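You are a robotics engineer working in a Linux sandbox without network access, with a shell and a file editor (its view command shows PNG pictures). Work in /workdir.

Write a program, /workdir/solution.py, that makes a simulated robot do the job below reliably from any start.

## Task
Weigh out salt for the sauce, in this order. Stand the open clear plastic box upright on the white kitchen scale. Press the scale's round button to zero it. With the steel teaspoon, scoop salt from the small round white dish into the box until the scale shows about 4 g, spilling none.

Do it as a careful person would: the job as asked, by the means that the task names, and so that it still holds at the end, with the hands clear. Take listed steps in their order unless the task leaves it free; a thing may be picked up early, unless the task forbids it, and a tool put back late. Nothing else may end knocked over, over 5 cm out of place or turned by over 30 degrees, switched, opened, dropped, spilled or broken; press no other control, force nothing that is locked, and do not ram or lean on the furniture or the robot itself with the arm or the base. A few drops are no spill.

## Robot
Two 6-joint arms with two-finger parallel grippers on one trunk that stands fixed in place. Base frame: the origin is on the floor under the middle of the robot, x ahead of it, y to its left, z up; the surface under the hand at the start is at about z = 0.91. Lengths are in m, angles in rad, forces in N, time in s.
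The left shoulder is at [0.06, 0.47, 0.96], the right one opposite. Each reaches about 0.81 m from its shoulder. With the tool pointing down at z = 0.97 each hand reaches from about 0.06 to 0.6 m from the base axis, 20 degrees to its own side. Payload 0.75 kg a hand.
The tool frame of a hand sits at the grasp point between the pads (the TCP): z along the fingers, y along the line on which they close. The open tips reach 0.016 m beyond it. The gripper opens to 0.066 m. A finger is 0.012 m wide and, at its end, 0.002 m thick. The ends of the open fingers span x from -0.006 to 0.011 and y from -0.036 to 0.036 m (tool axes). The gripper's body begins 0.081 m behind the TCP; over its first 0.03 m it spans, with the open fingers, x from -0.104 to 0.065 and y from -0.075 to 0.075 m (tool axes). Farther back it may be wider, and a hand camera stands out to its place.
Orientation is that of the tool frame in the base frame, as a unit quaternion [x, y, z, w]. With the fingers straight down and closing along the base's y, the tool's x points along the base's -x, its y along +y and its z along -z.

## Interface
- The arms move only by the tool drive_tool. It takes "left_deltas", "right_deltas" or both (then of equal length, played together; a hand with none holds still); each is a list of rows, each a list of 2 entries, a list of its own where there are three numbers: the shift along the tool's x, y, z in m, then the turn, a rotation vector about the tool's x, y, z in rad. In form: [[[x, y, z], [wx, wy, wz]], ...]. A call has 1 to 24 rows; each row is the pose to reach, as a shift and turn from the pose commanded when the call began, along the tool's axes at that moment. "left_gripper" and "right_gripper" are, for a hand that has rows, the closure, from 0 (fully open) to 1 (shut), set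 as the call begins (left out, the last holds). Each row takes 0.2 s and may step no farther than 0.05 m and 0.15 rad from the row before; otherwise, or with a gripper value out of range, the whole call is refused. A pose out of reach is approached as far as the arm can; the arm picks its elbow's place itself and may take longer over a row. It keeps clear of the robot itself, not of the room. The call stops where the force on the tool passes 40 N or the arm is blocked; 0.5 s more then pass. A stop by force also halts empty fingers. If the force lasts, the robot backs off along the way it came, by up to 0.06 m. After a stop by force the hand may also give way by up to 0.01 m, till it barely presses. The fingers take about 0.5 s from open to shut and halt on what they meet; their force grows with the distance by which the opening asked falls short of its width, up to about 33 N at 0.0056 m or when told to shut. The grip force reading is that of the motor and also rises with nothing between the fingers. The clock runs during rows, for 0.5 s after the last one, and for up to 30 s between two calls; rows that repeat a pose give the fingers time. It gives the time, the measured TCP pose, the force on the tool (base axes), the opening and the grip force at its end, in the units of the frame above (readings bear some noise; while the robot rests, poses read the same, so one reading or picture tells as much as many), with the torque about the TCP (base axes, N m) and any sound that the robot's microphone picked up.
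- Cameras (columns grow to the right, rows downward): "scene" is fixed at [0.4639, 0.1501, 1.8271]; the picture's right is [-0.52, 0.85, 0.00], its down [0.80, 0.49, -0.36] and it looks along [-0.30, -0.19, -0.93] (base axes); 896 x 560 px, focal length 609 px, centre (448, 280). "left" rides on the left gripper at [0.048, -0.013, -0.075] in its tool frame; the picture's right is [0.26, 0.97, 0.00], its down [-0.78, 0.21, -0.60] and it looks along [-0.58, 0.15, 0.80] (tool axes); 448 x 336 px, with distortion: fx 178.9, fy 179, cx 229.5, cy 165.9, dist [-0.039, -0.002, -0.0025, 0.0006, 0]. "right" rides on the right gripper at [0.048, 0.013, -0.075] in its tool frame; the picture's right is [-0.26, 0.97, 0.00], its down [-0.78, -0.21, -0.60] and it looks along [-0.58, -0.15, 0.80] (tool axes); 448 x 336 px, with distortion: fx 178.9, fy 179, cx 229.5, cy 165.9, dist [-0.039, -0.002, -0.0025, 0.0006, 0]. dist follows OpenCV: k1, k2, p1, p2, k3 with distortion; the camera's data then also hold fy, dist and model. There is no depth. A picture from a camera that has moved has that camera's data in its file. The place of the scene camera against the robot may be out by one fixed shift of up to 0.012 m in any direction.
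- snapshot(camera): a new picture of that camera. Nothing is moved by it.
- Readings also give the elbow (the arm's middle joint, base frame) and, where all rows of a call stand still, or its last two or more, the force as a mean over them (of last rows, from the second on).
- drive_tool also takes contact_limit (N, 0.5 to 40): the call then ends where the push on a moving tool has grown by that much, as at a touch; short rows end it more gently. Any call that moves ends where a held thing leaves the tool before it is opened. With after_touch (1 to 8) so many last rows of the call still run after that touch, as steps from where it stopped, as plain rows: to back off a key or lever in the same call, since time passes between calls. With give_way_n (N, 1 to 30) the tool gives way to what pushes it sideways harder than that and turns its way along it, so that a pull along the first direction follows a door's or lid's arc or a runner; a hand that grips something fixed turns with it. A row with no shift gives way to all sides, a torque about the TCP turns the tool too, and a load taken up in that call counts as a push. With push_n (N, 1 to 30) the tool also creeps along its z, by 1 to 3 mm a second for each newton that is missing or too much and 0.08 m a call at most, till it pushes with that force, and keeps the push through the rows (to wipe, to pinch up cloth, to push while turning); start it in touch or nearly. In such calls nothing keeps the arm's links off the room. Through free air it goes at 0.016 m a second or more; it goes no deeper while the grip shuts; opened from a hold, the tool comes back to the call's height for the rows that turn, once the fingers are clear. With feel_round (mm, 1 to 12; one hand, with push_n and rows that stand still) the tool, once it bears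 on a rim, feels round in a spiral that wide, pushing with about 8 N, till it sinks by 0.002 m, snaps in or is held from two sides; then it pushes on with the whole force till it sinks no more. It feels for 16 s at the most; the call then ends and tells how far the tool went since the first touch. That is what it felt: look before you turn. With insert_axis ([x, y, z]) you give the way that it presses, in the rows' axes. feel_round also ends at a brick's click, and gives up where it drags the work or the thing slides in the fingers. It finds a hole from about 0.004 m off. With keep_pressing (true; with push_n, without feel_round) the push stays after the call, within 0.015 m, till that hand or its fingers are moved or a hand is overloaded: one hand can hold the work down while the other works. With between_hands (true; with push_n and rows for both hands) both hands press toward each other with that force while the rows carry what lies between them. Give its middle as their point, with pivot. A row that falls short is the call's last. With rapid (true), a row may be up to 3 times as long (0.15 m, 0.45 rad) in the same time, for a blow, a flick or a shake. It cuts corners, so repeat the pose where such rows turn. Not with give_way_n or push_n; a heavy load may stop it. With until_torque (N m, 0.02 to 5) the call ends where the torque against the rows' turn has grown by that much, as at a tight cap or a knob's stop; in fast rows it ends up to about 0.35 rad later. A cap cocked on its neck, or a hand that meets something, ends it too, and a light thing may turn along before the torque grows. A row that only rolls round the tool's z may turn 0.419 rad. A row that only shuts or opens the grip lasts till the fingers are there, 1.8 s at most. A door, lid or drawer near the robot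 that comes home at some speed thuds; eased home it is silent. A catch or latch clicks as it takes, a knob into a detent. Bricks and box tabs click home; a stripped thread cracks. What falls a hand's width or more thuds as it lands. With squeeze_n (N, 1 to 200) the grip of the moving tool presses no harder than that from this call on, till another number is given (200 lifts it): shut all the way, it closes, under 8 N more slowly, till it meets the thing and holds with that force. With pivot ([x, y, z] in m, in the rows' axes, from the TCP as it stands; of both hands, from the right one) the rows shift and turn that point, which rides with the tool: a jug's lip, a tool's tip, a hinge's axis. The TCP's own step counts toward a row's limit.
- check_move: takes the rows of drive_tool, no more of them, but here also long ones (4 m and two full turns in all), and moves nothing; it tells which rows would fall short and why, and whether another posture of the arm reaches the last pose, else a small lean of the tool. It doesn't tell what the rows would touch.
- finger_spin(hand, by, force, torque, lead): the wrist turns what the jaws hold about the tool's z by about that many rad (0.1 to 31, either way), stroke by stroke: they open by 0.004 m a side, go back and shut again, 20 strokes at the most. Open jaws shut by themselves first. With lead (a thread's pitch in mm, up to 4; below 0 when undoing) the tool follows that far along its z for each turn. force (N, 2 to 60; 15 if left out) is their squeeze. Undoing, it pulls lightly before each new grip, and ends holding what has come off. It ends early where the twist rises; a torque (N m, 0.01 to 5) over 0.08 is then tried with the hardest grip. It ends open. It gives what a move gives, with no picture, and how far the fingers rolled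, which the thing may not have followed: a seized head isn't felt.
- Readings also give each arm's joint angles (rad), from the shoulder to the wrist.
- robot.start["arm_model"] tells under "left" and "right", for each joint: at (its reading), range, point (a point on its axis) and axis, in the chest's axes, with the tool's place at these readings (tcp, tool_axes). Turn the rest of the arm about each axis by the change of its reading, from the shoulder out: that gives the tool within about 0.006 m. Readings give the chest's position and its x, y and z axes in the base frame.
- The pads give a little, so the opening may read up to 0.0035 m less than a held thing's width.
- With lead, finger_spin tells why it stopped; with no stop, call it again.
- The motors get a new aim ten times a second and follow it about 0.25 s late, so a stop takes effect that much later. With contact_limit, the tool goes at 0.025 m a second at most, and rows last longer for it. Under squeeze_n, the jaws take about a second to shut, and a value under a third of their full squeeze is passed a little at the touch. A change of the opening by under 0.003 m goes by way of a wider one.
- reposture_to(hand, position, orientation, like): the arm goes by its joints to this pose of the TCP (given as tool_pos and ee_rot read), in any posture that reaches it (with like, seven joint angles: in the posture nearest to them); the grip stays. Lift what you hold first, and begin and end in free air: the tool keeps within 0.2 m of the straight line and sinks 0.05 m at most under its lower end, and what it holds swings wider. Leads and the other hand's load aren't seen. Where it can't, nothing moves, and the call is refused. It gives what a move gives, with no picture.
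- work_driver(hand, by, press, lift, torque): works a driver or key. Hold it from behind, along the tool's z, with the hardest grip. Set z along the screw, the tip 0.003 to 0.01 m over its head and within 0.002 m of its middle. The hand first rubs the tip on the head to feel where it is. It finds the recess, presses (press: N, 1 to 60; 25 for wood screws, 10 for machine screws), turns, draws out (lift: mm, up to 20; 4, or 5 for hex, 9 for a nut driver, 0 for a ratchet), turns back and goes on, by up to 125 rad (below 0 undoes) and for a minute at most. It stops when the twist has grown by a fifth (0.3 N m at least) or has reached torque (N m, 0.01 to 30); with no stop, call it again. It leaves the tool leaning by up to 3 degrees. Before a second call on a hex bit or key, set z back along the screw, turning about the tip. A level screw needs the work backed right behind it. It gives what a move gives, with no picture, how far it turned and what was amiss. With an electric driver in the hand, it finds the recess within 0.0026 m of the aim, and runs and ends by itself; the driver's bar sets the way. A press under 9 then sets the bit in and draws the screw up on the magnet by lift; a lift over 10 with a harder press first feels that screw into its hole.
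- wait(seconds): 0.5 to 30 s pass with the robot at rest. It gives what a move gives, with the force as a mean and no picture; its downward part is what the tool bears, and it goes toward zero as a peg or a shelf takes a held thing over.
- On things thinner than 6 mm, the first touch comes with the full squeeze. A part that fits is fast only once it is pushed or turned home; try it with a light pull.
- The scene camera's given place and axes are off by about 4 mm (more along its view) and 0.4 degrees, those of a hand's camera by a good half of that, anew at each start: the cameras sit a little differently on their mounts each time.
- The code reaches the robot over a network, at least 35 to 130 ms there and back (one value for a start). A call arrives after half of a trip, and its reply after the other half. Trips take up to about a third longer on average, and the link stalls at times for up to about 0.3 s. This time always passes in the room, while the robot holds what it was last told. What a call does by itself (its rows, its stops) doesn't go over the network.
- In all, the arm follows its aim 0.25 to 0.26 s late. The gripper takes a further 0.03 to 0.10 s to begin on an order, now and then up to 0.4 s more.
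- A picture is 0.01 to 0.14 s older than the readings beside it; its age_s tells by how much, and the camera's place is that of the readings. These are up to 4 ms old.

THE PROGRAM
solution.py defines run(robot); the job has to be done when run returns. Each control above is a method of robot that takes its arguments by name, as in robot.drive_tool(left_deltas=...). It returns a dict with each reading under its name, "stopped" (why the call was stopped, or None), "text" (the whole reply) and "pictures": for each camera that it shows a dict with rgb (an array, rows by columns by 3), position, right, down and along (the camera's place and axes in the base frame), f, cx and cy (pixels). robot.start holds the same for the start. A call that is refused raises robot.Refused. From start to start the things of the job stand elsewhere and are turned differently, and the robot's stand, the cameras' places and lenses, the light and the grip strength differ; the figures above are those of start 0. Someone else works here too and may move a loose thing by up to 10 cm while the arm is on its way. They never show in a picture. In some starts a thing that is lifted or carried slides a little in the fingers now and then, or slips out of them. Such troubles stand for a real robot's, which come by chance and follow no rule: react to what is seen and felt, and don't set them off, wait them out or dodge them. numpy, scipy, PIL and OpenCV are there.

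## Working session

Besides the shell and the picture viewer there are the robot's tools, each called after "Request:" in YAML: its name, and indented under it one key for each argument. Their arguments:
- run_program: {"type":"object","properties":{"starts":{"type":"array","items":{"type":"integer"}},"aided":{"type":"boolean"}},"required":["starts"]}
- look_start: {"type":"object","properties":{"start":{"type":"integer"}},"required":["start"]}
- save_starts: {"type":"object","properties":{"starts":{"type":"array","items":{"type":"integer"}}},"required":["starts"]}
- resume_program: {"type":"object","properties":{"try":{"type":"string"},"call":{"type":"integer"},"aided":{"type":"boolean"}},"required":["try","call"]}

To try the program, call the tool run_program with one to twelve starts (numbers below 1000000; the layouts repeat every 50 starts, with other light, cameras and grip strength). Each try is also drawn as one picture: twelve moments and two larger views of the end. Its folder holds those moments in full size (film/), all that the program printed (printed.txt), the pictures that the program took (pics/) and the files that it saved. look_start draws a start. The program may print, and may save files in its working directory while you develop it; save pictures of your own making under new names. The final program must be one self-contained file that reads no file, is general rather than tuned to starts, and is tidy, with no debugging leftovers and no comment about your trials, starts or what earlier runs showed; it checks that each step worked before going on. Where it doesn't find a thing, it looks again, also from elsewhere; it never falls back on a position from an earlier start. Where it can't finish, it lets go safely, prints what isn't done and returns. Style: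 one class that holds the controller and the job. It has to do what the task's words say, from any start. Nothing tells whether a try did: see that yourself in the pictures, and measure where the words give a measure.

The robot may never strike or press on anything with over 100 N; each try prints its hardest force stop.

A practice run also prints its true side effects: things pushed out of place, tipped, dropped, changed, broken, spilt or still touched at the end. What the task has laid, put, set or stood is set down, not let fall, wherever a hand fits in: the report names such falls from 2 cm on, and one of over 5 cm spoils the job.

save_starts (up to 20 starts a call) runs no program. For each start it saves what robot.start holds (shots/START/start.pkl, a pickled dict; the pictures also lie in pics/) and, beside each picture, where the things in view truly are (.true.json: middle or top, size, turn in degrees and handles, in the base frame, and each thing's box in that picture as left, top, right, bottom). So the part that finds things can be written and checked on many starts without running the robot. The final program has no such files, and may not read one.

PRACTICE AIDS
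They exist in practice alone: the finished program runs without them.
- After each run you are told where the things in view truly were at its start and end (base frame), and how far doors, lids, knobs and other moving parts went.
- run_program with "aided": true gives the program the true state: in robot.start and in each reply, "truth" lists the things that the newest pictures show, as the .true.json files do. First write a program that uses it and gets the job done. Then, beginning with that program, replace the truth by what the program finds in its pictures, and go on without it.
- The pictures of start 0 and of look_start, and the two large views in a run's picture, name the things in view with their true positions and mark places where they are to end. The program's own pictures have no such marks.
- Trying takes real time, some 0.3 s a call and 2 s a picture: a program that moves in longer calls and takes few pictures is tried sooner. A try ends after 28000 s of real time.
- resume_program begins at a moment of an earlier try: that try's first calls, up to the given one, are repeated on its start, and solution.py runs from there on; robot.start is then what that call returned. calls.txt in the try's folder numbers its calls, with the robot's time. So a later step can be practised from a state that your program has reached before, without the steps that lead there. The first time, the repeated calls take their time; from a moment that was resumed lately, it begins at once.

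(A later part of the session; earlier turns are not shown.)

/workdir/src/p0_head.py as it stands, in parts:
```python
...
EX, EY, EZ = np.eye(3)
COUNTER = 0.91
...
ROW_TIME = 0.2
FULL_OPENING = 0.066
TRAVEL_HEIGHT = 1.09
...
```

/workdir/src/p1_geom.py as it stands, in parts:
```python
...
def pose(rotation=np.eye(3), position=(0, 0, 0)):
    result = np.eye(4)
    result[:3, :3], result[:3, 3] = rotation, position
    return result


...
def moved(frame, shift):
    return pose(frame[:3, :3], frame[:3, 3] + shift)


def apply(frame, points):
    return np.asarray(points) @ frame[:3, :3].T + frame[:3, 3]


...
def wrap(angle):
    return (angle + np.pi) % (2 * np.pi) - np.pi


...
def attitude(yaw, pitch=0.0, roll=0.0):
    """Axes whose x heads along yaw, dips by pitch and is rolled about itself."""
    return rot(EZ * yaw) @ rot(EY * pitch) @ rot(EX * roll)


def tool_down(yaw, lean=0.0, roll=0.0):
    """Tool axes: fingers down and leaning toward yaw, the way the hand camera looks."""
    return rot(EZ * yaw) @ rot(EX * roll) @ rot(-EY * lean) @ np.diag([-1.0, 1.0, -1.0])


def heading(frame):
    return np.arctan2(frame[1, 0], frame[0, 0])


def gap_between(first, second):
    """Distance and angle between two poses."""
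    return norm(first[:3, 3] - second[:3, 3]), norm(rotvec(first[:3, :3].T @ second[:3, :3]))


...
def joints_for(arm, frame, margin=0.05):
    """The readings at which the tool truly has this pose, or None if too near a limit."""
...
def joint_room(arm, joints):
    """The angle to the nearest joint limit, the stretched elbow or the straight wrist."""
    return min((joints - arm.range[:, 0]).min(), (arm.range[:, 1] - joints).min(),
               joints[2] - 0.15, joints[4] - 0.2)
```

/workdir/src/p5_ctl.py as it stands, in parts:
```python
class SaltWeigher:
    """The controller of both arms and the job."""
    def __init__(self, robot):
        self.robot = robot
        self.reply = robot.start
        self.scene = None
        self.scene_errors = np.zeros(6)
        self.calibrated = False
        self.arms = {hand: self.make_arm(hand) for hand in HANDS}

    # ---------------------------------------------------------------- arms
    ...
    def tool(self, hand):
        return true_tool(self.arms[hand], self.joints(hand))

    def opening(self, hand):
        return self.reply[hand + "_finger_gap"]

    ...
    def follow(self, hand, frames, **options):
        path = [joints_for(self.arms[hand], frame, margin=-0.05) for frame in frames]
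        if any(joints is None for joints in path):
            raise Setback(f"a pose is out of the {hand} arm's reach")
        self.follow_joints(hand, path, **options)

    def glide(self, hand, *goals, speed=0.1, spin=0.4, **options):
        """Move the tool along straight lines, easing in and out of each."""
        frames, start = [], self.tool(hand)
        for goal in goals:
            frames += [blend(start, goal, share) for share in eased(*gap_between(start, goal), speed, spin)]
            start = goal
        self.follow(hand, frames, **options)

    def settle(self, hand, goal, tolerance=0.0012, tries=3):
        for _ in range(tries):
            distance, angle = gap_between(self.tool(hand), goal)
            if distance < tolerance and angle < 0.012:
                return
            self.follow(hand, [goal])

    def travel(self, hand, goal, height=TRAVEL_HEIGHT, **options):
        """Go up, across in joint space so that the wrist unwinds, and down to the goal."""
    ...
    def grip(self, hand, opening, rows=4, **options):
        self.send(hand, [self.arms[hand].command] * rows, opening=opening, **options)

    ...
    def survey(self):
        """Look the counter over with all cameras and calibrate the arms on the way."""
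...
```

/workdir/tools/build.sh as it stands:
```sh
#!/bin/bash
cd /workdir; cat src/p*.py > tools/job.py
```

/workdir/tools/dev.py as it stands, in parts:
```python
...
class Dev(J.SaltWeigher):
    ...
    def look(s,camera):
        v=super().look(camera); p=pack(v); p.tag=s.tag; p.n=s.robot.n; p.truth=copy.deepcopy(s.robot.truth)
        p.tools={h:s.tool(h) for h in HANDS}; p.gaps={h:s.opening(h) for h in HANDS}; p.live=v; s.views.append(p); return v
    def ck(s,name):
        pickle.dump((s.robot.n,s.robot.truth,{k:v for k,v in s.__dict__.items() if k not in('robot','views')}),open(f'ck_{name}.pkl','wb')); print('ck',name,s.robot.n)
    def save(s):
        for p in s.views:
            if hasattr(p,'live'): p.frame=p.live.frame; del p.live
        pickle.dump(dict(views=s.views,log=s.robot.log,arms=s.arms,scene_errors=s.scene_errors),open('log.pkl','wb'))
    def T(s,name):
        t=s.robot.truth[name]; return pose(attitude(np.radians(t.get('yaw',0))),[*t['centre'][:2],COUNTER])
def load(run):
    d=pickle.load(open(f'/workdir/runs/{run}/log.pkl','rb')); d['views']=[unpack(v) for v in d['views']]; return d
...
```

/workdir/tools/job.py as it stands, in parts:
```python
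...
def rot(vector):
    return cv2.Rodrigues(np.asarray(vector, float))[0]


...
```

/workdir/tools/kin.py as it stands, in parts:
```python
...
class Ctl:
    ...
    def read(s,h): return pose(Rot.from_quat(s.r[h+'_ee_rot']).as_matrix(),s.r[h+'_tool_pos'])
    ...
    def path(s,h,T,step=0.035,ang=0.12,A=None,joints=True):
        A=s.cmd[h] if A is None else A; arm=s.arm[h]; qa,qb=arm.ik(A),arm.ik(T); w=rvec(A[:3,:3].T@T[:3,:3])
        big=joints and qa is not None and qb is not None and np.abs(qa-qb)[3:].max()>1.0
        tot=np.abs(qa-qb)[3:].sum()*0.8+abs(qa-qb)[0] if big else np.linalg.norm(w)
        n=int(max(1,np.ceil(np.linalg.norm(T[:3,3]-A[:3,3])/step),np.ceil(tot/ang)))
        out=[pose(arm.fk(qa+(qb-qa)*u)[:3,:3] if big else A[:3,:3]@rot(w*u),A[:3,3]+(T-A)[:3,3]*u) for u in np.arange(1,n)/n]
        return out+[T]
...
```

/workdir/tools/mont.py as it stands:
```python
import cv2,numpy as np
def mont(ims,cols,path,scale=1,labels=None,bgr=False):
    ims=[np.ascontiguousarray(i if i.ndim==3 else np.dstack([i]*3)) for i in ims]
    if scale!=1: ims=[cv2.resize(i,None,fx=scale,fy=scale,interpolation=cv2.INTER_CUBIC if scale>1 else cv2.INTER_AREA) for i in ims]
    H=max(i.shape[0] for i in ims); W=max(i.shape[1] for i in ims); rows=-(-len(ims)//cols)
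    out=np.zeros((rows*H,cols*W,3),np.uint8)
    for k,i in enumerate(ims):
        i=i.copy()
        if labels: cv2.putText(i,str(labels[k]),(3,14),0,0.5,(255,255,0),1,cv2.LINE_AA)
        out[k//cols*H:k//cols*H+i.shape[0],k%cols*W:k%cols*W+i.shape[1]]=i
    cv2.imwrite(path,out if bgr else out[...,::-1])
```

View /workdir/tmp/a.png

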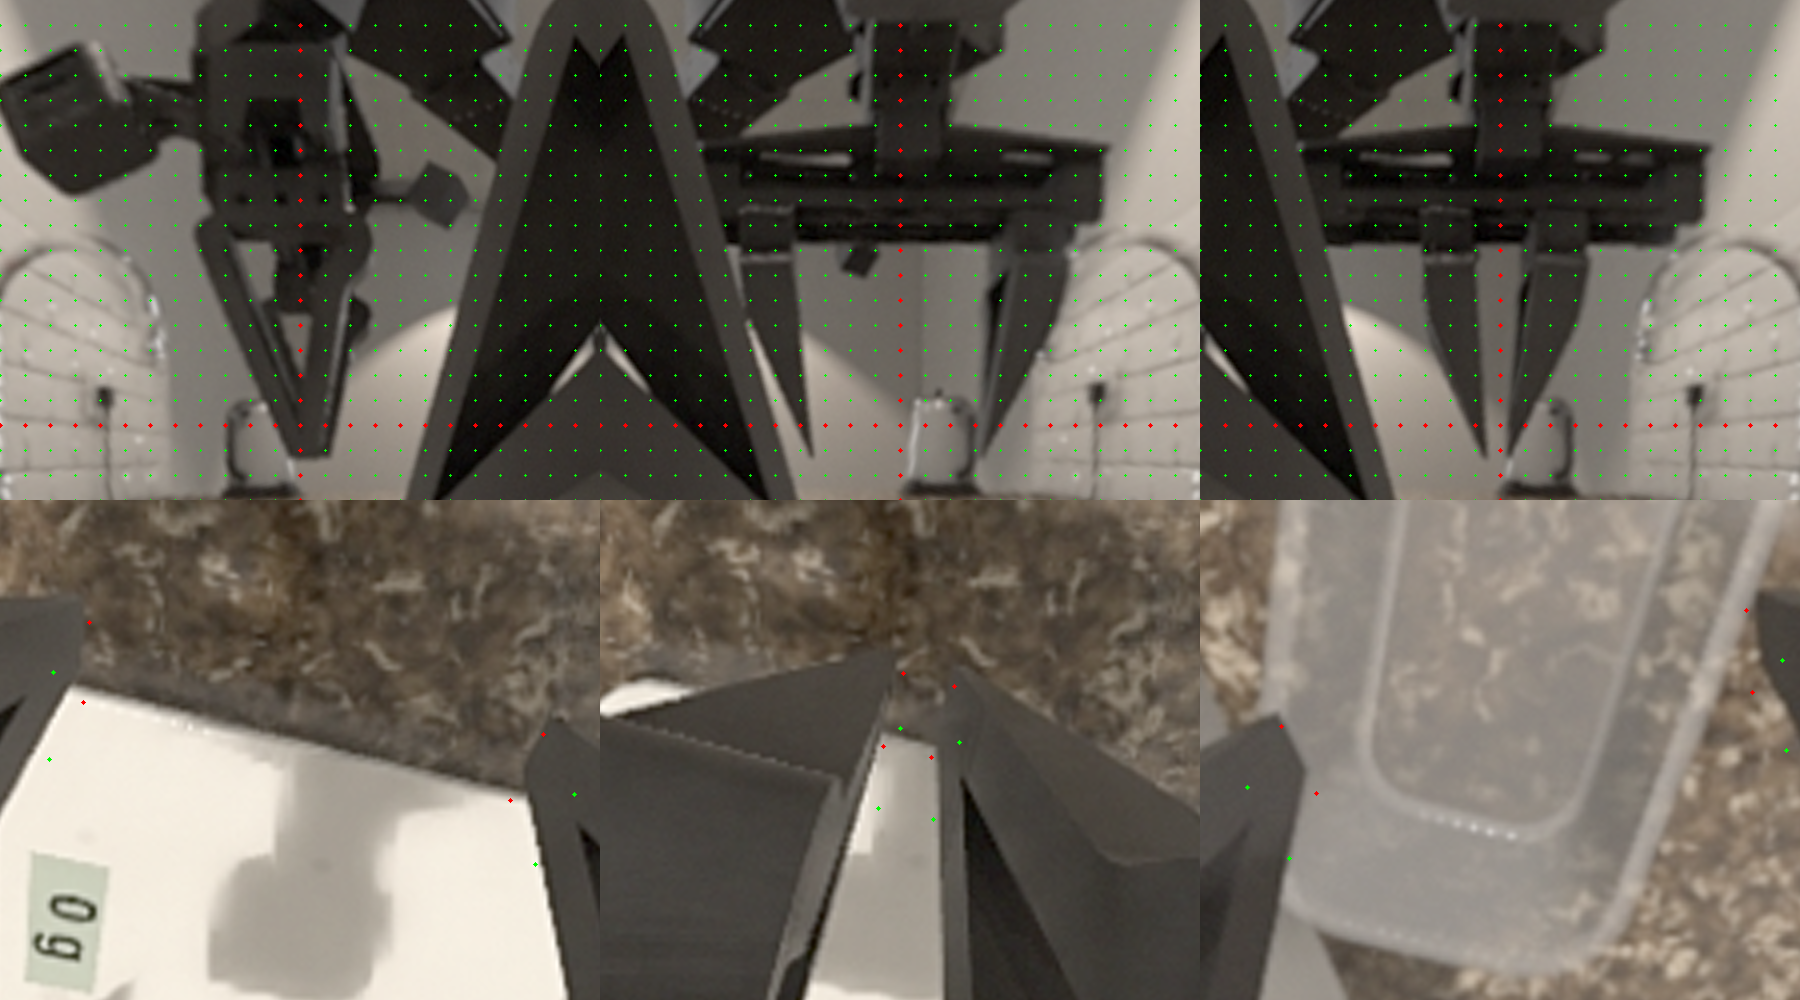

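```bash
cd /workdir; cat > src/p3_misc.py <<'E'
# ------------------------------------------------------------------ shapes

def eased(distance, angle, speed, spin):
    """Shares of a move, one for each row, slow at both ends."""
    count = int(max(distance / speed, angle / spin) / ROW_TIME) + 1
    shares = np.arange(1, count + 1) / count
    return shares - 0.5 * np.sin(2 * np.pi * shares) / (2 * np.pi)


def outline_distance(points, shape):
    """Signed distance, seen from above, from a rounded rectangle (negative inside)."""
    beyond = np.abs(points[..., :2]) - (np.array([shape.half_x, shape.half_y]) - shape.corner)
    return norm(np.maximum(beyond, 0), axis=-1) + np.minimum(beyond.max(-1), 0) - shape.corner


def block(near, far, spacing=0.015):
    """Points in a tapered block between two cuts, each (z, x from, x to, y from, y to)."""
    cuts = np.linspace(near, far, int(abs(near[0] - far[0]) / spacing) + 2)
    return np.array([[x, y, z] for z, x0, x1, y0, y1 in cuts
                     for x in np.linspace(x0, x1, int((x1 - x0) / spacing) + 2)
                     for y in np.linspace(y0, y1, int((y1 - y0) / spacing) + 2)])


FINGER = np.vstack([block((0.015, -0.001, 0.011, 0.0, 0.003), (-0.035, -0.025, 0.021, 0.004, 0.024)),
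                    block((-0.035, -0.025, 0.021, 0.004, 0.024), (-0.072, -0.042, 0.028, 0.007, 0.032))])
HAND_BODY = np.vstack([block((z0, *sides), (z1, *sides), 0.025) for z0, z1, *sides in [
    (-0.075, -0.12, -0.04, 0.028, -0.08, 0.08), (-0.08, -0.105, 0.035, 0.066, -0.028, 0.028),
    (-0.09, -0.15, -0.12, -0.05, -0.025, 0.025), (-0.12, -0.23, -0.04, 0.03, -0.04, 0.04)]])


def finger_points(opening):
    one = FINGER + EY * opening / 2
    return np.vstack([one, one * [1, -1, 1]])


def spoon_outline(count=40):
    """Points round the spoon's edge, in the frame of the spoon lying on the counter."""
    x = np.linspace(HANDLE[0, 0], HANDLE[-1, 0], count)
    side = np.c_[x, np.interp(x, HANDLE[:, 0], HANDLE[:, 1]), np.interp(x, HANDLE[:, 0], HANDLE[:, 2])]
    turn = np.linspace(2.9, -2.9, count)
    rim = BOWL_MIDDLE + np.c_[np.cos(turn), np.sin(turn), 0 * turn] * BOWL_SIZE
    return np.vstack([side, rim, side[::-1] * [1, -1, 1]])


def spoon_points():
    """The spoon's edge and the underside of its bowl."""
    edge = spoon_outline(24)
    rim = edge[24:48] - BOWL_MIDDLE
    return np.vstack([edge] + [BOWL_MIDDLE + rim * share - EZ * BOWL_SIZE * (1 - share ** 2)
                               for share in (0.0, 0.4, 0.7)])


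def finger_mask(view, tool, opening):
    """1 where the hand's own fingers leave the picture free."""
    mask = np.ones(view.rgb.shape[:2], np.float32)
    return mask


class Setback(Exception):
    pass


E
python3 - <<'E'
s=open('/workdir/src/p0_head.py').read().rstrip('\n')
s+='''

# The things: rounded rectangles in their own frames, whose origin lies under their middle.
SHAPES = {
    "scale": Record(half_x=0.110, half_y=0.085, corner=0.015, height=0.018),
    "box": Record(half_x=0.080, half_y=0.0445, corner=0.021, height=0.061, wall=0.008),
    "dish": Record(half_x=0.0445, half_y=0.0445, corner=0.0445, height=0.046, wall=0.0055),
    "spoon": Record(half_x=0.070, half_y=0.014, corner=0.014, height=0.014),
}
PAN = np.array([0.018, 0.0, 0.018])    # on the scale, whose x points away from the display
BUTTON = np.array([-0.086, -0.055, 0.021])
DISPLAY = np.array([-0.086, 0.0, 0.018])
# The spoon's x points to its bowl. The handle: x, half width, height.
HANDLE = np.array([[-0.070, 0.002, 0.002], [-0.066, 0.0044, 0.0018], [-0.055, 0.0047, 0.0018],
                   [-0.040, 0.0044, 0.0033], [-0.020, 0.0036, 0.0068], [0.0, 0.0027, 0.0105],
                   [0.015, 0.0022, 0.0127], [0.024, 0.0026, 0.0112]])
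BOWL_MIDDLE = np.array([0.0475, 0.0, 0.0098])
BOWL_SIZE = np.array([0.0225, 0.0145, 0.0095])
SPOON_TIP = BOWL_MIDDLE + EX * BOWL_SIZE
FINGER_END = np.array([0.005, 0.0, 0.015])      # in the tool's frame: the middle of the end
FINGER_HEEL = np.array([0.011, 0.0, 0.015])     # and its corner on the camera's side


'''
open('/workdir/src/p0_head.py','w').write(s)
s=open('/workdir/src/p5_ctl.py').read()
s=s.replace("        self.calibrated = False\n","        self.calibrated = False\n        self.places = {}\n")
open('/workdir/src/p5_ctl.py','w').write(s)
E
cat > src/p6_plan.py <<'E'
    # ------------------------------------------------------------ planning

    def clearance(self, points, ignore=(), hollow=()):
        """The least distance from the points to the things on the counter."""
        least = 1.0
        for name, frame in self.places.items():
            if name not in ignore:
                shape, local = SHAPES[name], apply(inv(frame), points)
                side = outline_distance(local, shape)
                if name in hollow:
                    side = np.maximum(side, -side - shape.wall)
                least = min(least, np.maximum(side, local[:, 2] - shape.height).min())
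        return least

    def room(self, hand, frame, opening, handled=()):
        """How comfortable a tool pose is, 1 at best and below 0 where it can't be taken."""
        joints = joints_for(self.arms[hand], frame)
        if joints is None:
            return -1.0
        body = apply(frame, HAND_BODY)
        clear = min(self.clearance(body), body[:, 2].min() - COUNTER,
                    self.clearance(apply(frame, finger_points(opening)), ignore=handled))
        return min(1.0, (joint_room(self.arms[hand], joints) - 0.05) / 0.3, (clear - 0.004) / 0.014)

    def box_grasps(self):
        """Tool poses, in the box's frame, that pinch a wall, each with its cost."""
        shape = SHAPES["box"]
        spots = [([along, shape.half_y - 0.004], 0.0, abs(along) * 8) for along in (0, -0.03, 0.03)]
        spots.append(([shape.half_x - 0.004, 0.0], -np.pi / 2, 0.6))
        for half_turn in (0.0, np.pi):
            for spot, wall, cost in spots:
                for facing in (0.0, np.pi):
                    for lean in (0.0, 0.25, 0.5, -0.25):
                        axes = rot(EZ * wall) @ rot(-EX * 0.05) @ tool_down(facing, lean)
                        grasp = pose(axes, [*spot, shape.height - 0.021] - axes @ FINGER_END)
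                        yield pose(rot(EZ * half_turn)) @ grasp, cost + 0.3 * abs(lean)

    def plan_box(self):
        """The best grasp on the box together with the box's pose on the pan."""
        best, arm = None, self.arms["right"]
        for grasp, cost in self.box_grasps():
            take = self.places["box"] @ grasp
            room = min(self.room("right", frame, BOX_OPENING, ["box"]) for frame in (take, moved(take, EZ * 0.05)))
            for turn in (np.pi / 2, -np.pi / 2) if room > 0 else ():
                goal = self.places["scale"] @ pose(rot(EZ * turn), PAN)
                ends = [joints_for(arm, moved(frame, EZ * 0.04)) for frame in (take, goal @ grasp)]
                if ends[0] is None or ends[1] is None:
                    continue
                swing = wrap(heading(goal) - heading(self.places["box"]))
                wrist = ends[1] - ends[0]
                if abs(wrist[5]) > abs(swing) + 1.6:
                    continue
                worth = min(room, (joint_room(arm, ends[1]) - 0.05) / 0.3) - cost - 0.15 * abs(swing)
                if best is None or worth > best[0]:
                    best = worth, grasp, goal
        if best is None:
            raise Setback("no grasp on the box reaches the scale")
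        return best[1:]

    @staticmethod
    def spoon_grasp(lean, along=SPOON_HOLD):
        """The tool's pose in the spoon's frame, the fingers' heel just on the counter."""
        axes = tool_down(0.0, lean)
        return pose(axes, [along, 0.0, 0.0] - axes @ (FINGER_HEEL if lean else FINGER_END))

E
sed -i 's/^FULL_OPENING = 0.066/FULL_OPENING, BOX_OPENING, SPOON_OPENING = 0.066, 0.030, 0.030\nSPOON_HOLD = -0.030/' src/p0_head.py
tools/build.sh
python3 - <<'E'
import sys,pickle,json,time; sys.path.insert(0,'/workdir/tools')
from dev import *
def truth(i):
    th={}
    for c in ['scene','left','right']:
        for t in json.load(open(f'shots/{i}/pics/000_{c}.true.json'))['things']: th.setdefault(t['name'],t)
    f=lambda n,o=0:pose(attitude(np.radians(th[n]['yaw']+o)),[*th[n]['centre'][:2],COUNTER])
    return dict(box=f('food box'),scale=f('kitchen scale',90),dish=f('salt dish'),spoon=f('teaspoon'))
L={}
for i in range(35):
    class R: start=pickle.load(open(f'/workdir/shots/{i}/start.pkl','rb'))
    j=SaltWeigher(R); j.places=truth(i); L[i]=dict(j.places); t=time.time()
    g,goal=j.plan_box(); j.places['box']=goal
    q=joints_for(j.arms['right'],goal@g)
    rs=[round(float(min(j.room('left',moved(j.places['spoon']@j.spoon_grasp(np.radians(l)),EZ*z),.03,['spoon']) for z in(0,.04))),1) for l in(0,20,30,40,45,50)]
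    sh=j.arms['left'].point[1]
    print(i,g[:3,3].round(3),'lean %.2f'%np.arccos(-g[2,2]),'swing %4d'%np.degrees(wrap(heading(goal)-heading(L[i]['box']))),'elbow %.2f'%q[2],rs,'D dish %.2f box %.2f spoon %.2f'%tuple(norm((j.places[n][:3,3]-sh)[:2]) for n in('dish','box','spoon')))
pickle.dump(L,open('tmp/layouts.pkl','wb'))
E
```

```text
0 [0.001 0.041 0.056] lean 0.25 swing   21 elbow 1.12 [0.9, 0.8, 0.8, 0.2, -1.0, -1.0] D dish 0.45 box 0.61 spoon 0.38
1 [-0.001 -0.041  0.056] lean 0.25 swing   65 elbow 1.12 [1.0, 1.0, 1.0, 0.7, 0.5, 0.3] D dish 0.39 box 0.62 spoon 0.45
2 [-0.001 -0.041  0.056] lean 0.25 swing   44 elbow 1.11 [1.0, 1.0, 1.0, 1.0, 1.0, 0.8] D dish 0.48 box 0.61 spoon 0.38
3 [-0.039  0.041  0.053] lean 0.25 swing  -40 elbow 0.79 [-1.0, -1.0, -1.0, -1.0, -1.0, -1.0] D dish 0.58 box 0.68 spoon 0.60
4 [ 0.005 -0.041  0.055] lean 0.05 swing  -86 elbow 0.82 [1.0, 1.0, 1.0, 1.0, 1.0, 1.0] D dish 0.50 box 0.61 spoon 0.33
5 [ 0.005 -0.041  0.055] lean 0.05 swing  -27 elbow 0.82 [1.0, 0.8, 0.8, 0.6, 0.1, 0.2] D dish 0.42 box 0.61 spoon 0.35
6 [ 0.005 -0.041  0.055] lean 0.05 swing  -58 elbow 0.82 [0.0, 0.1, 0.0, -1.0, -1.0, -1.0] D dish 0.46 box 0.61 spoon 0.40
7 [ 0.003 -0.041  0.056] lean 0.50 swing   98 elbow 1.16 [1.0, 0.7, 0.7, 0.6, 0.4, 0.1] D dish 0.36 box 0.58 spoon 0.33
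8 [-0.001 -0.041  0.056] lean 0.25 swing   91 elbow 0.86 [-1.0, -1.0, -1.0, -1.0, -1.0, -1.0] D dish 0.41 box 0.65 spoon 0.58
9 [ 0.005 -0.041  0.055] lean 0.05 swing  -61 elbow 0.82 [1.0, 1.0, 1.0, 0.6, 0.3, -0.0] D dish 0.55 box 0.61 spoon 0.36
10 [-0.001 -0.041  0.056] lean 0.25 swing   63 elbow 1.11 [1.0, 1.0, 1.0, 0.6, 0.1, -0.4] D dish 0.39 box 0.61 spoon 0.44
11 [0.001 0.041 0.056] lean 0.25 swing   53 elbow 1.12 [1.0, 0.8, 0.8, 0.4, 0.1, -1.0] D dish 0.51 box 0.61 spoon 0.36
12 [-0.005  0.041  0.055] lean 0.05 swing    9 elbow 0.82 [1.0, 1.0, 0.7, -1.0, -1.0, -1.0] D dish 0.53 box 0.61 spoon 0.40
13 [0.005 0.041 0.055] lean 0.05 swing  -43 elbow 1.08 [1.0, 1.0, 1.0, 1.0, 1.0, 1.0] D dish 0.56 box 0.66 spoon 0.43
14 [-0.005  0.041  0.055] lean 0.05 swing  -40 elbow 0.81 [1.0, 1.0, 1.0, 0.6, 0.1, -0.4] D dish 0.41 box 0.61 spoon 0.43
15 [-0.005 -0.041  0.055] lean 0.05 swing   40 elbow 1.08 [1.0, 1.0, 1.0, 1.0, 1.0, 1.0] D dish 0.57 box 0.66 spoon 0.34
16 [0.001 0.041 0.056] lean 0.25 swing  -68 elbow 0.78 [0.0, -0.1, -0.0, -1.0, -1.0, -1.0] D dish 0.49 box 0.58 spoon 0.42
17 [0.005 0.041 0.055] lean 0.05 swing  -15 elbow 0.82 [1.0, 1.0, 1.0, 1.0, 1.0, 1.0] D dish 0.64 box 0.68 spoon 0.48
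18 [ 0.003 -0.041  0.056] lean 0.50 swing   83 elbow 0.91 [0.6, 0.4, 0.4, -1.0, -1.0, -1.0] D dish 0.61 box 0.68 spoon 0.41
19 [-0.005  0.041  0.055] lean 0.05 swing  -29 elbow 0.82 [1.0, 1.0, 1.0, 1.0, 1.0, 1.0] D dish 0.54 box 0.62 spoon 0.34
20 [-0.001 -0.041  0.056] lean 0.25 swing   78 elbow 0.78 [1.0, 1.0, 0.8, 0.1, -1.0, -1.0] D dish 0.51 box 0.58 spoon 0.32
21 [ 0.003 -0.041  0.056] lean 0.50 swing   15 elbow 0.92 [1.0, 1.0, 1.0, 1.0, 1.0, 1.0] D dish 0.42 box 0.61 spoon 0.52
22 [0.001 0.041 0.056] lean 0.25 swing  -47 elbow 0.78 [1.0, 1.0, 1.0, 0.8, 0.8, 0.9] D dish 0.39 box 0.58 spoon 0.32
23 [ 0.005 -0.041  0.055] lean 0.05 swing  -94 elbow 0.82 [1.0, 1.0, 0.9, 0.2, -1.0, -1.0] D dish 0.44 box 0.61 spoon 0.45
24 [0.005 0.041 0.055] lean 0.05 swing  -29 elbow 1.08 [1.0, 1.0, 1.0, 1.0, 1.0, 1.0] D dish 0.61 box 0.66 spoon 0.45
25 [0.005 0.041 0.055] lean 0.05 swing  -58 elbow 0.82 [1.0, 1.0, 1.0, 1.0, 1.0, 1.0] D dish 0.58 box 0.68 spoon 0.39
26 [ 0.003 -0.041  0.056] lean 0.50 swing   70 elbow 0.92 [1.0, 1.0, 1.0, 0.5, -0.1, -0.3] D dish 0.38 box 0.61 spoon 0.47
27 [-0.001 -0.041  0.056] lean 0.25 swing   63 elbow 1.11 [1.0, 1.0, 0.9, 0.4, 0.3, 0.3] D dish 0.53 box 0.61 spoon 0.38
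28 [-0.005  0.041  0.055] lean 0.05 swing  -82 elbow 1.14 [1.0, 1.0, 0.5, -0.1, -0.3, -1.1] D dish 0.48 box 0.66 spoon 0.54
29 [-0.003  0.041  0.056] lean 0.50 swing  -43 elbow 0.91 [1.0, -1.0, -1.0, -1.0, -1.0, -1.0] D dish 0.48 box 0.68 spoon 0.52
30 [ 0.005 -0.041  0.055] lean 0.05 swing  -11 elbow 0.82 [1.0, -1.0, -1.0, -1.0, -1.0, -1.0] D dish 0.39 box 0.61 spoon 0.51
31 [0.005 0.041 0.055] lean 0.05 swing   26 elbow 0.82 [1.0, 1.0, 1.0, 1.0, 1.0, 1.0] D dish 0.58 box 0.68 spoon 0.37
32 [0.001 0.041 0.056] lean 0.25 swing   32 elbow 1.11 [0.6, 0.4, 0.3, 0.3, 0.1, -1.0] D dish 0.43 box 0.61 spoon 0.34
33 [ 0.005 -0.041  0.055] lean 0.05 swing  -30 elbow 0.82 [1.0, 1.0, 1.0, 1.0, 1.0, 0.9] D dish 0.51 box 0.62 spoon 0.37
34 [-0.005  0.041  0.055] lean 0.05 swing  -93 elbow 0.82 [1.0, 1.0, 1.0, 1.0, 1.0, 1.0] D dish 0.48 box 0.61 spoon 0.33
```

```bash
cd /workdir; sed -i 's/joints\[2\] - 0.15, joints\[4\] - 0.2/joints[2] - 0.3, joints[4] - 0.2/' src/p1_geom.py; tools/build.sh
cat >> tools/dev.py <<'E'
def truth_places(j):
    return dict(box=j.T('food box'),scale=j.T('kitchen scale')@pose(rot(EZ*np.pi/2)),dish=j.T('salt dish'),spoon=j.T('teaspoon'))
def tr(j,n):
    t=j.robot.truth[n]; return (t.get('centre'),t.get('yaw'),t.get('tilt'),t.get('foot_top_z'))
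def st(j,h): return 'gap %.4f f %.0f F %s'%(j.opening(h),j.reply[h+'_grasp_force'],j.reply[h+'_ft_force'])
E
cat > solution.py <<'E'
import sys,time; sys.path.insert(0,'/workdir/tools')
from dev import *
np.set_printoptions(precision=1,suppress=True,linewidth=170)
def run(robot):
    j=Dev(robot)
    try:
        j.tag='survey'; j.survey(); j.ck('survey'); j.places=truth_places(j); h='right'
        for k in range(3):
            g,goal=j.plan_box(); take=j.places['box']@g
            j.travel(h,moved(take,EZ*0.04),opening=BOX_OPENING); j.settle(h,moved(take,EZ*0.04)); j.robot.wait(seconds=2); j.tag='pre'; j.look(h)
            old=j.places['box']; j.places=truth_places(j)
            if gap_between(old,j.places['box'])[0]<0.002: break
        j.glide(h,take,speed=0.05); j.settle(h,take); j.look(h); j.grip(h,0.0); print('box',st(j,h)); j.tag='held'; j.look(h); print(tr(j,'food box'))
        j.glide(h,moved(take,EZ*0.032),speed=0.05); j.look(h); print(tr(j,'food box'),st(j,h))
        put=goal@g
        j.glide(h,moved(put,EZ*0.014),speed=0.08); j.settle(h,moved(put,EZ*0.012)); j.look(h); print(tr(j,'food box'),st(j,h))
        j.glide(h,moved(put,-EZ*0.001),speed=0.03,free=False); j.look(h); print(tr(j,'food box'),st(j,h),(j.tool(h)-put)[:3,3]*1000)
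        j.grip(h,BOX_OPENING); j.glide(h,moved(put,EZ*0.04),speed=0.05); j.tag='placed'; j.look(h); print(tr(j,'food box'))
        j.places['box']=goal
        S=j.places['scale']; b=apply(S,BUTTON); ax=tool_down(0.5,0.1); press=pose(ax,b-ax@FINGER_END)
        j.travel(h,moved(press,EZ*0.06),height=1.03); j.tag='display'; j.look(h)
        j.glide(h,moved(press,EZ*0.008),opening=0.0); j.settle(h,moved(press,EZ*0.008)); j.look(h)
        for z in (0.003,0.0,-0.002,-0.004,-0.006):
            j.follow(h,[moved(press,EZ*z)],free=False); print(z,(j.tool(h)-press)[:3,3]*1000,st(j,h),j.reply.get('sound'),[l for l in j.reply['text'].split('\n') if 'sound' in l or 'hear' in l]); j.look(h); print(j.robot.truth['kitchen scale tare button']['now'])
        j.glide(h,moved(press,EZ*0.06)); j.grip(h,0.066); j.tag='display'; j.look(h)
        W=S@pose(tool_down(1.25,0.1),[-0.06,-0.09,0.13]); j.travel(h,W,height=1.04); j.look(h); j.ck('tared')
        h='left'
        for k in range(3):
            j.places['spoon']=j.T('teaspoon'); take=j.places['spoon']@j.spoon_grasp(np.radians(45)); old=j.places['spoon']
            j.travel(h,moved(take,EZ*0.02),opening=SPOON_OPENING); j.settle(h,moved(take,EZ*0.02));j.robot.wait(seconds=2); j.tag='spoon'; j.look(h)
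            if gap_between(old,j.T('teaspoon'))[0]<0.002: break
        j.ck('overspoon')
        for z in (0.006,0.002,0.0,-0.002,-0.004):
            j.follow(h,[moved(take,EZ*z)],free=z>0); print(z,(j.tool(h)-take)[:3,3]*1000,st(j,h))
        j.look(h); j.grip(h,0.0); print('spoon',st(j,h),tr(j,'teaspoon')); j.look(h)
        j.glide(h,moved(take,EZ*0.03),speed=0.04); j.look(h);  print(st(j,h),tr(j,'teaspoon')); j.look('right'); j.ck('spoon')
    finally: j.save()
E
```

```text
(no output)
```

Request:
run_program:
  starts: [34]
  aided: true

```text
start 34: the program ran to its end; ended at 180 s after 94 calls; force stops 0; side effects: teaspoon is still touched; picture: runs/007_start34/film.png
truly, at the start (base frame, m): food box middle [0.313, -0.238, 0.94], turned -177.0 degrees; kitchen scale pan top [0.418, -0.03, 0.928], turned -90.0 degrees; kitchen scale tare button middle [0.314, -0.085, 0.929], slid to -0.0 (shut 0.0, open 0.002); teaspoon middle [0.322, 0.277, 0.917], turned 13.0 degrees; salt dish middle [0.398, 0.122, 0.933], turned 11.0 degrees; kitchen scale middle [0.4, -0.03, 0.919], turned -90.0 degrees; top sink unit drawer middle [0.475, -0.08, 0.788], slid to 0.0 (shut 0.0, open 0.475); dish brush middle [0.648, -0.13, 0.93], turned -85.0 degrees
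truly, at the end (base frame, m): food box middle [0.423, -0.035, 0.958], turned -91.0 degrees; kitchen scale pan top [0.418, -0.03, 0.928], turned -90.0 degrees; kitchen scale tare button middle [0.314, -0.085, 0.929], slid to -0.0 (shut 0.0, open 0.002); teaspoon middle [0.321, 0.278, 0.949], turned 13.0 degrees; salt dish middle [0.398, 0.122, 0.933], turned 11.0 degrees; kitchen scale middle [0.4, -0.03, 0.919], turned -90.0 degrees; dish brush middle [0.648, -0.13, 0.93], turned -85.0 degrees; washing-up liquid middle [0.758, -0.11, 1.022], turned -90.0 degrees; lid middle [0.7, 0.15, 0.919], turned -90.0 degrees; sponge middle [0.748, 0.03, 0.926]
truly, parts that move: kitchen scale tare button slides from 0 (shut) to 2 (open) mm: -0 at the start, -0 to 2 on the way, -0 at the end; top sink unit drawer slides from 0 (shut) to 475 (open) mm: 0 at the start, 0 to 0 on the way, 0 at the end; tap spout turns from 0 (shut) to 60 (open) degrees: 0 at the start, 0 to 0 on the way, 0 at the end; tap lever turns from 0 (shut) to 40 (open) degrees: 0 at the start, 0 to 0 on the way, 0 at the end
ck survey 33
box gap 0.0057 f 33 F [1.6, 1.5, 1.3]
([0.313, -0.237, 0.94], -178.0, 0, [0.91, 0.971])
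([0.312, -0.231, 0.956], -176.0, 16, [0.914, 0.998]) gap 0.0055 f 33 F [-1.8, -3.1, -5.0]
([0.42, -0.036, 0.962], -91.0, 6, [0.927, 0.997]) gap 0.0053 f 33 F [6.3, 6.1, 2.2]
([0.423, -0.035, 0.958], -91.0, 0, [0.928, 0.989]) gap 0.0057 f 33 F [1.0, 4.6, 3.9] [0.  1.2 2.5]
([0.423, -0.035, 0.958], -91.0, 0, [0.928, 0.989])
0.003 [-1.  -0.4  1.4] gap 0.0001 f 26 F [0.1, 1.1, -1.4] None []
-0.0
0.0 [-0.3  0.3  0.7] gap 0.0001 f 26 F [-3.0, -4.0, -3.3] None []
-0.0
-0.002 [-0.7 -0.3 -1.4] gap 0.0001 f 26 F [-0.8, 2.7, 1.0] None ['heard: click']
0.0011
-0.004 [ 0.1  0.6 -2.1] gap 0.0001 f 26 F [-0.4, -0.1, 0.3] None []
0.0018
-0.006 [ 0.2  0.6 -2.4] gap 0.0001 f 27 F [-3.3, -4.2, 1.8] None []
0.002
ck tared 76
ck overspoon 83
0.006 [0.9 0.1 9.8] gap 0.0300 f 0 F [0.9, -3.6, 0.1]
0.002 [ 0.4 -0.5  4.6] gap 0.0300 f 0 F [-0.9, 1.5, -1.3]
0.0 [ 0.6 -1.4  0.5] gap 0.0300 f 0 F [0.9, -9.6, -1.6]
-0.002 [ 1.1 -1.9 -0.4] gap 0.0297 f 0 F [2.1, 0.9, -1.6]
-0.004 [ 1.2 -2.2 -0.5] gap 0.0305 f 2 F [-1.7, -4.0, 4.5]
spoon gap 0.0065 f 33 F [-1.4, 1.5, 1.2] ([0.322, 0.276, 0.917], 13.0, 0, [0.91, 0.924])
gap 0.0065 f 33 F [-2.6, 6.5, -2.2] ([0.321, 0.278, 0.949], 13.0, 0, [0.942, 0.956])
ck spoon 94
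```

```bash
cd /workdir; cat > tools/show.py <<'E'
import sys; sys.path.insert(0,'/workdir/tools')
from dev import *
from mont import *
d=load(sys.argv[1]); V=d['views']
sel=eval(sys.argv[2]) if len(sys.argv)>2 else range(len(V))
cols=int(sys.argv[3]) if len(sys.argv)>3 else 4
sc=float(sys.argv[4]) if len(sys.argv)>4 else 1
def g(v):
    im=(255*(v.rgb/255)**0.7).astype(np.uint8)
    return cv2.resize(im,(448,280),interpolation=cv2.INTER_AREA) if v.camera=='scene' else im
sel=[i for i in sel if i<len(V)]
mont([g(V[i]) for i in sel],cols,'/workdir/tmp/a.png',sc,labels=[f'{i} {V[i].camera} {V[i].tag}' for i in sel]); print(len(V))
E
python3 tools/show.py 007_start34 "[13,15,16,17,19,20,21,28,29,30,32,33]" 4
```

```text
34
```

View /workdir/tmp/a.png

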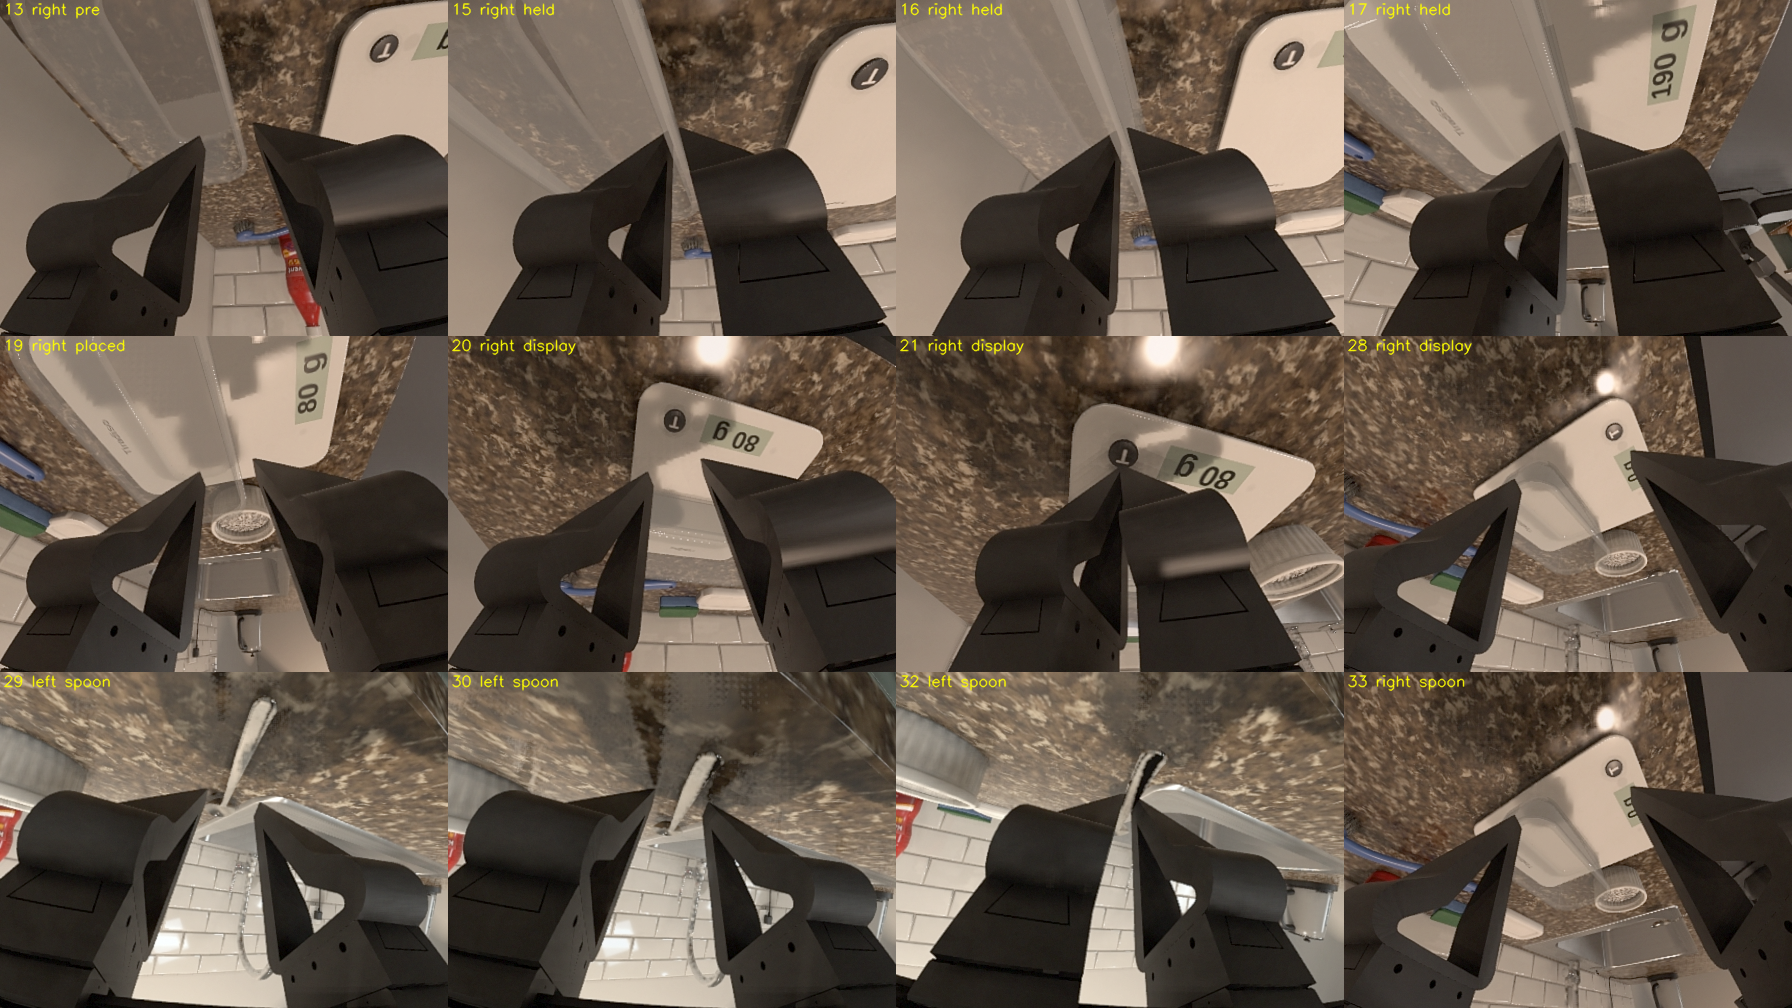

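```bash
cd /workdir; cat > solution.py <<'E'
import sys,time; sys.path.insert(0,'/workdir/tools')
from dev import *
np.set_printoptions(precision=1,suppress=True,linewidth=170)
def run(robot):
    j=Dev(robot,'/workdir/runs/007_start34/ck_spoon.pkl'); h='left'
    try:
        G=j.spoon_grasp(np.radians(45)); D=j.places['dish']; sh=j.arms[h].point[1]; S=j.places['scale']
        psi=np.arctan2(*(D[:3,3]-sh)[[1,0]])
        def at(x,z,p,r=0,y=0,F=None):
            F=pose(rot(EZ*psi),D[:3,3]) if F is None else F
            R=attitude(0,np.radians(p),np.radians(r)); return F@pose(R,np.array([x,y,z])-R@SPOON_TIP)@G
        W=pose(tool_down(1.3,0.1),[0.365,0.02,1.04]); j.travel('right',W,height=1.08)
        j.glide(h,moved(j.tool(h),EZ*0.06),at(0.0,0.075,40)); j.settle(h,at(0,0.075,40)); j.tag='over'; j.look('right')
        L=0.028
        for k in [(0,L+.004,42),(0.010,L-.007,40),(0.02,L-.009,34),(0.029,L-.006,26),(0.03,L+.005,16),(0.028,0.058,8)]:
            T=at(*k); t=time.time(); j.glide(h,T,speed=0.02,spin=0.2,free=False); e=inv(pose(rot(EZ*psi)))[:3,:3]@(apply(j.tool(h)@inv(G),SPOON_TIP)-apply(T@inv(G),SPOON_TIP))*1000
            j.tag=str(k); j.look('right'); print(k,e,st(j,h),tr(j,'teaspoon')[2],'%.1fs'%(time.time()-t),j.reply['text'].count('heard'))
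        j.ck('scooped')
        j.look('scene'); j.look('left')
        j.glide(h,at(0.028,0.10,5),speed=0.04)
        W=S@pose(tool_down(0.9,0.0),[-0.085,-0.06,0.14]); j.travel('right',W,height=1.08)
        B=j.places['box']; F=pose(rot(EZ*-1.15),B[:3,3]+[0,0.0,0])
        j.glide(h,at(0,0.085,5,F=F),speed=0.05); j.tag='overbox'; j.look('right'); j.ck('overbox')
        for z,p,r in [(0.05,20,0),(0.05,25,0),(0.045,30,0),(0.045,30,10),(0.045,30,20),(0.045,30,30),(0.045,30,40),(0.045,30,50),(0.045,30,60)]:
            T=at(0,z,p,-r,F=F); print(z,p,r,'room %.2f'%j.room(h,T,.007),'%.3f'%j.clearance(apply(T@inv(G),spoon_points()),hollow=['box'],ignore=['spoon']))
            j.glide(h,T,speed=0.03,spin=0.2); j.robot.wait(seconds=1); j.tag=str((p,r)); j.look('right')
        print([ (t['name'],{k:v for k,v in t.items() if k not in('name','centre','size','yaw','tilt','foot_top_z','handles')}) for t in j.robot.truth.values()])
    finally: j.save()
E
```

```text
(no output)
```

Request:
resume_program:
  try: "007_start34"
  call: 94
  aided: true

```text
start 34: the program crashed; ended at 180 s after 0 calls; force stops 0; side effects: teaspoon is still touched; picture: runs/008_start34/film.png
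truly, at the start (base frame, m): food box middle [0.313, -0.238, 0.94], turned -177.0 degrees; kitchen scale pan top [0.418, -0.03, 0.928], turned -90.0 degrees; kitchen scale tare button middle [0.314, -0.085, 0.929], slid to -0.0 (shut 0.0, open 0.002); teaspoon middle [0.322, 0.277, 0.917], turned 13.0 degrees; salt dish middle [0.398, 0.122, 0.933], turned 11.0 degrees; kitchen scale middle [0.4, -0.03, 0.919], turned -90.0 degrees; top sink unit drawer middle [0.475, -0.08, 0.788], slid to 0.0 (shut 0.0, open 0.475); dish brush middle [0.648, -0.13, 0.93], turned -85.0 degrees
truly, at the end (base frame, m): food box middle [0.423, -0.035, 0.958], turned -91.0 degrees; kitchen scale pan top [0.418, -0.03, 0.928], turned -90.0 degrees; kitchen scale tare button middle [0.314, -0.085, 0.929], slid to -0.0 (shut 0.0, open 0.002); teaspoon middle [0.321, 0.278, 0.949], turned 13.0 degrees; salt dish middle [0.398, 0.122, 0.933], turned 11.0 degrees; kitchen scale middle [0.4, -0.03, 0.919], turned -90.0 degrees; top sink unit drawer middle [0.475, -0.08, 0.788], slid to 0.0 (shut 0.0, open 0.475); dish brush middle [0.648, -0.13, 0.93], turned -85.0 degrees; washing-up liquid middle [0.758, -0.11, 1.022], turned -90.0 degrees; second sink unit drawer middle [0.475, -0.08, 0.642], slid to 0.0 (shut 0.0, open 0.475); lid middle [0.7, 0.15, 0.919], turned -90.0 degrees; sponge middle [0.748, 0.03, 0.926]
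truly, parts that move: kitchen scale tare button slides from 0 (shut) to 2 (open) mm: -0 at the start, -0 to 2 on the way, -0 at the end; top sink unit drawer slides from 0 (shut) to 475 (open) mm: 0 at the start, 0 to 0 on the way, 0 at the end; tap spout turns from 0 (shut) to 60 (open) degrees: 0 at the start, 0 to 0 on the way, 0 at the end; tap lever turns from 0 (shut) to 40 (open) degrees: 0 at the start, 0 to 0 on the way, 0 at the end; second sink unit drawer slides from 0 (shut) to 475 (open) mm: 0 at the start, 0 to 0 on the way, 0 at the end
Traceback (most recent call last):
  File "solution.py", line 12, in run
    W=pose(tool_down(1.3,0.1),[0.365,0.02,1.04]); j.travel('right',W,height=1.08)
                                                  ~~~~~~~~^^^^^^^^^^^^^^^^^^^^^^^
  File "/workdir/tools/job.py", line 465, in travel
    raise Setback(f"a pose is out of the {hand} arm's reach")
job.Setback: a pose is out of the right arm's reach
```

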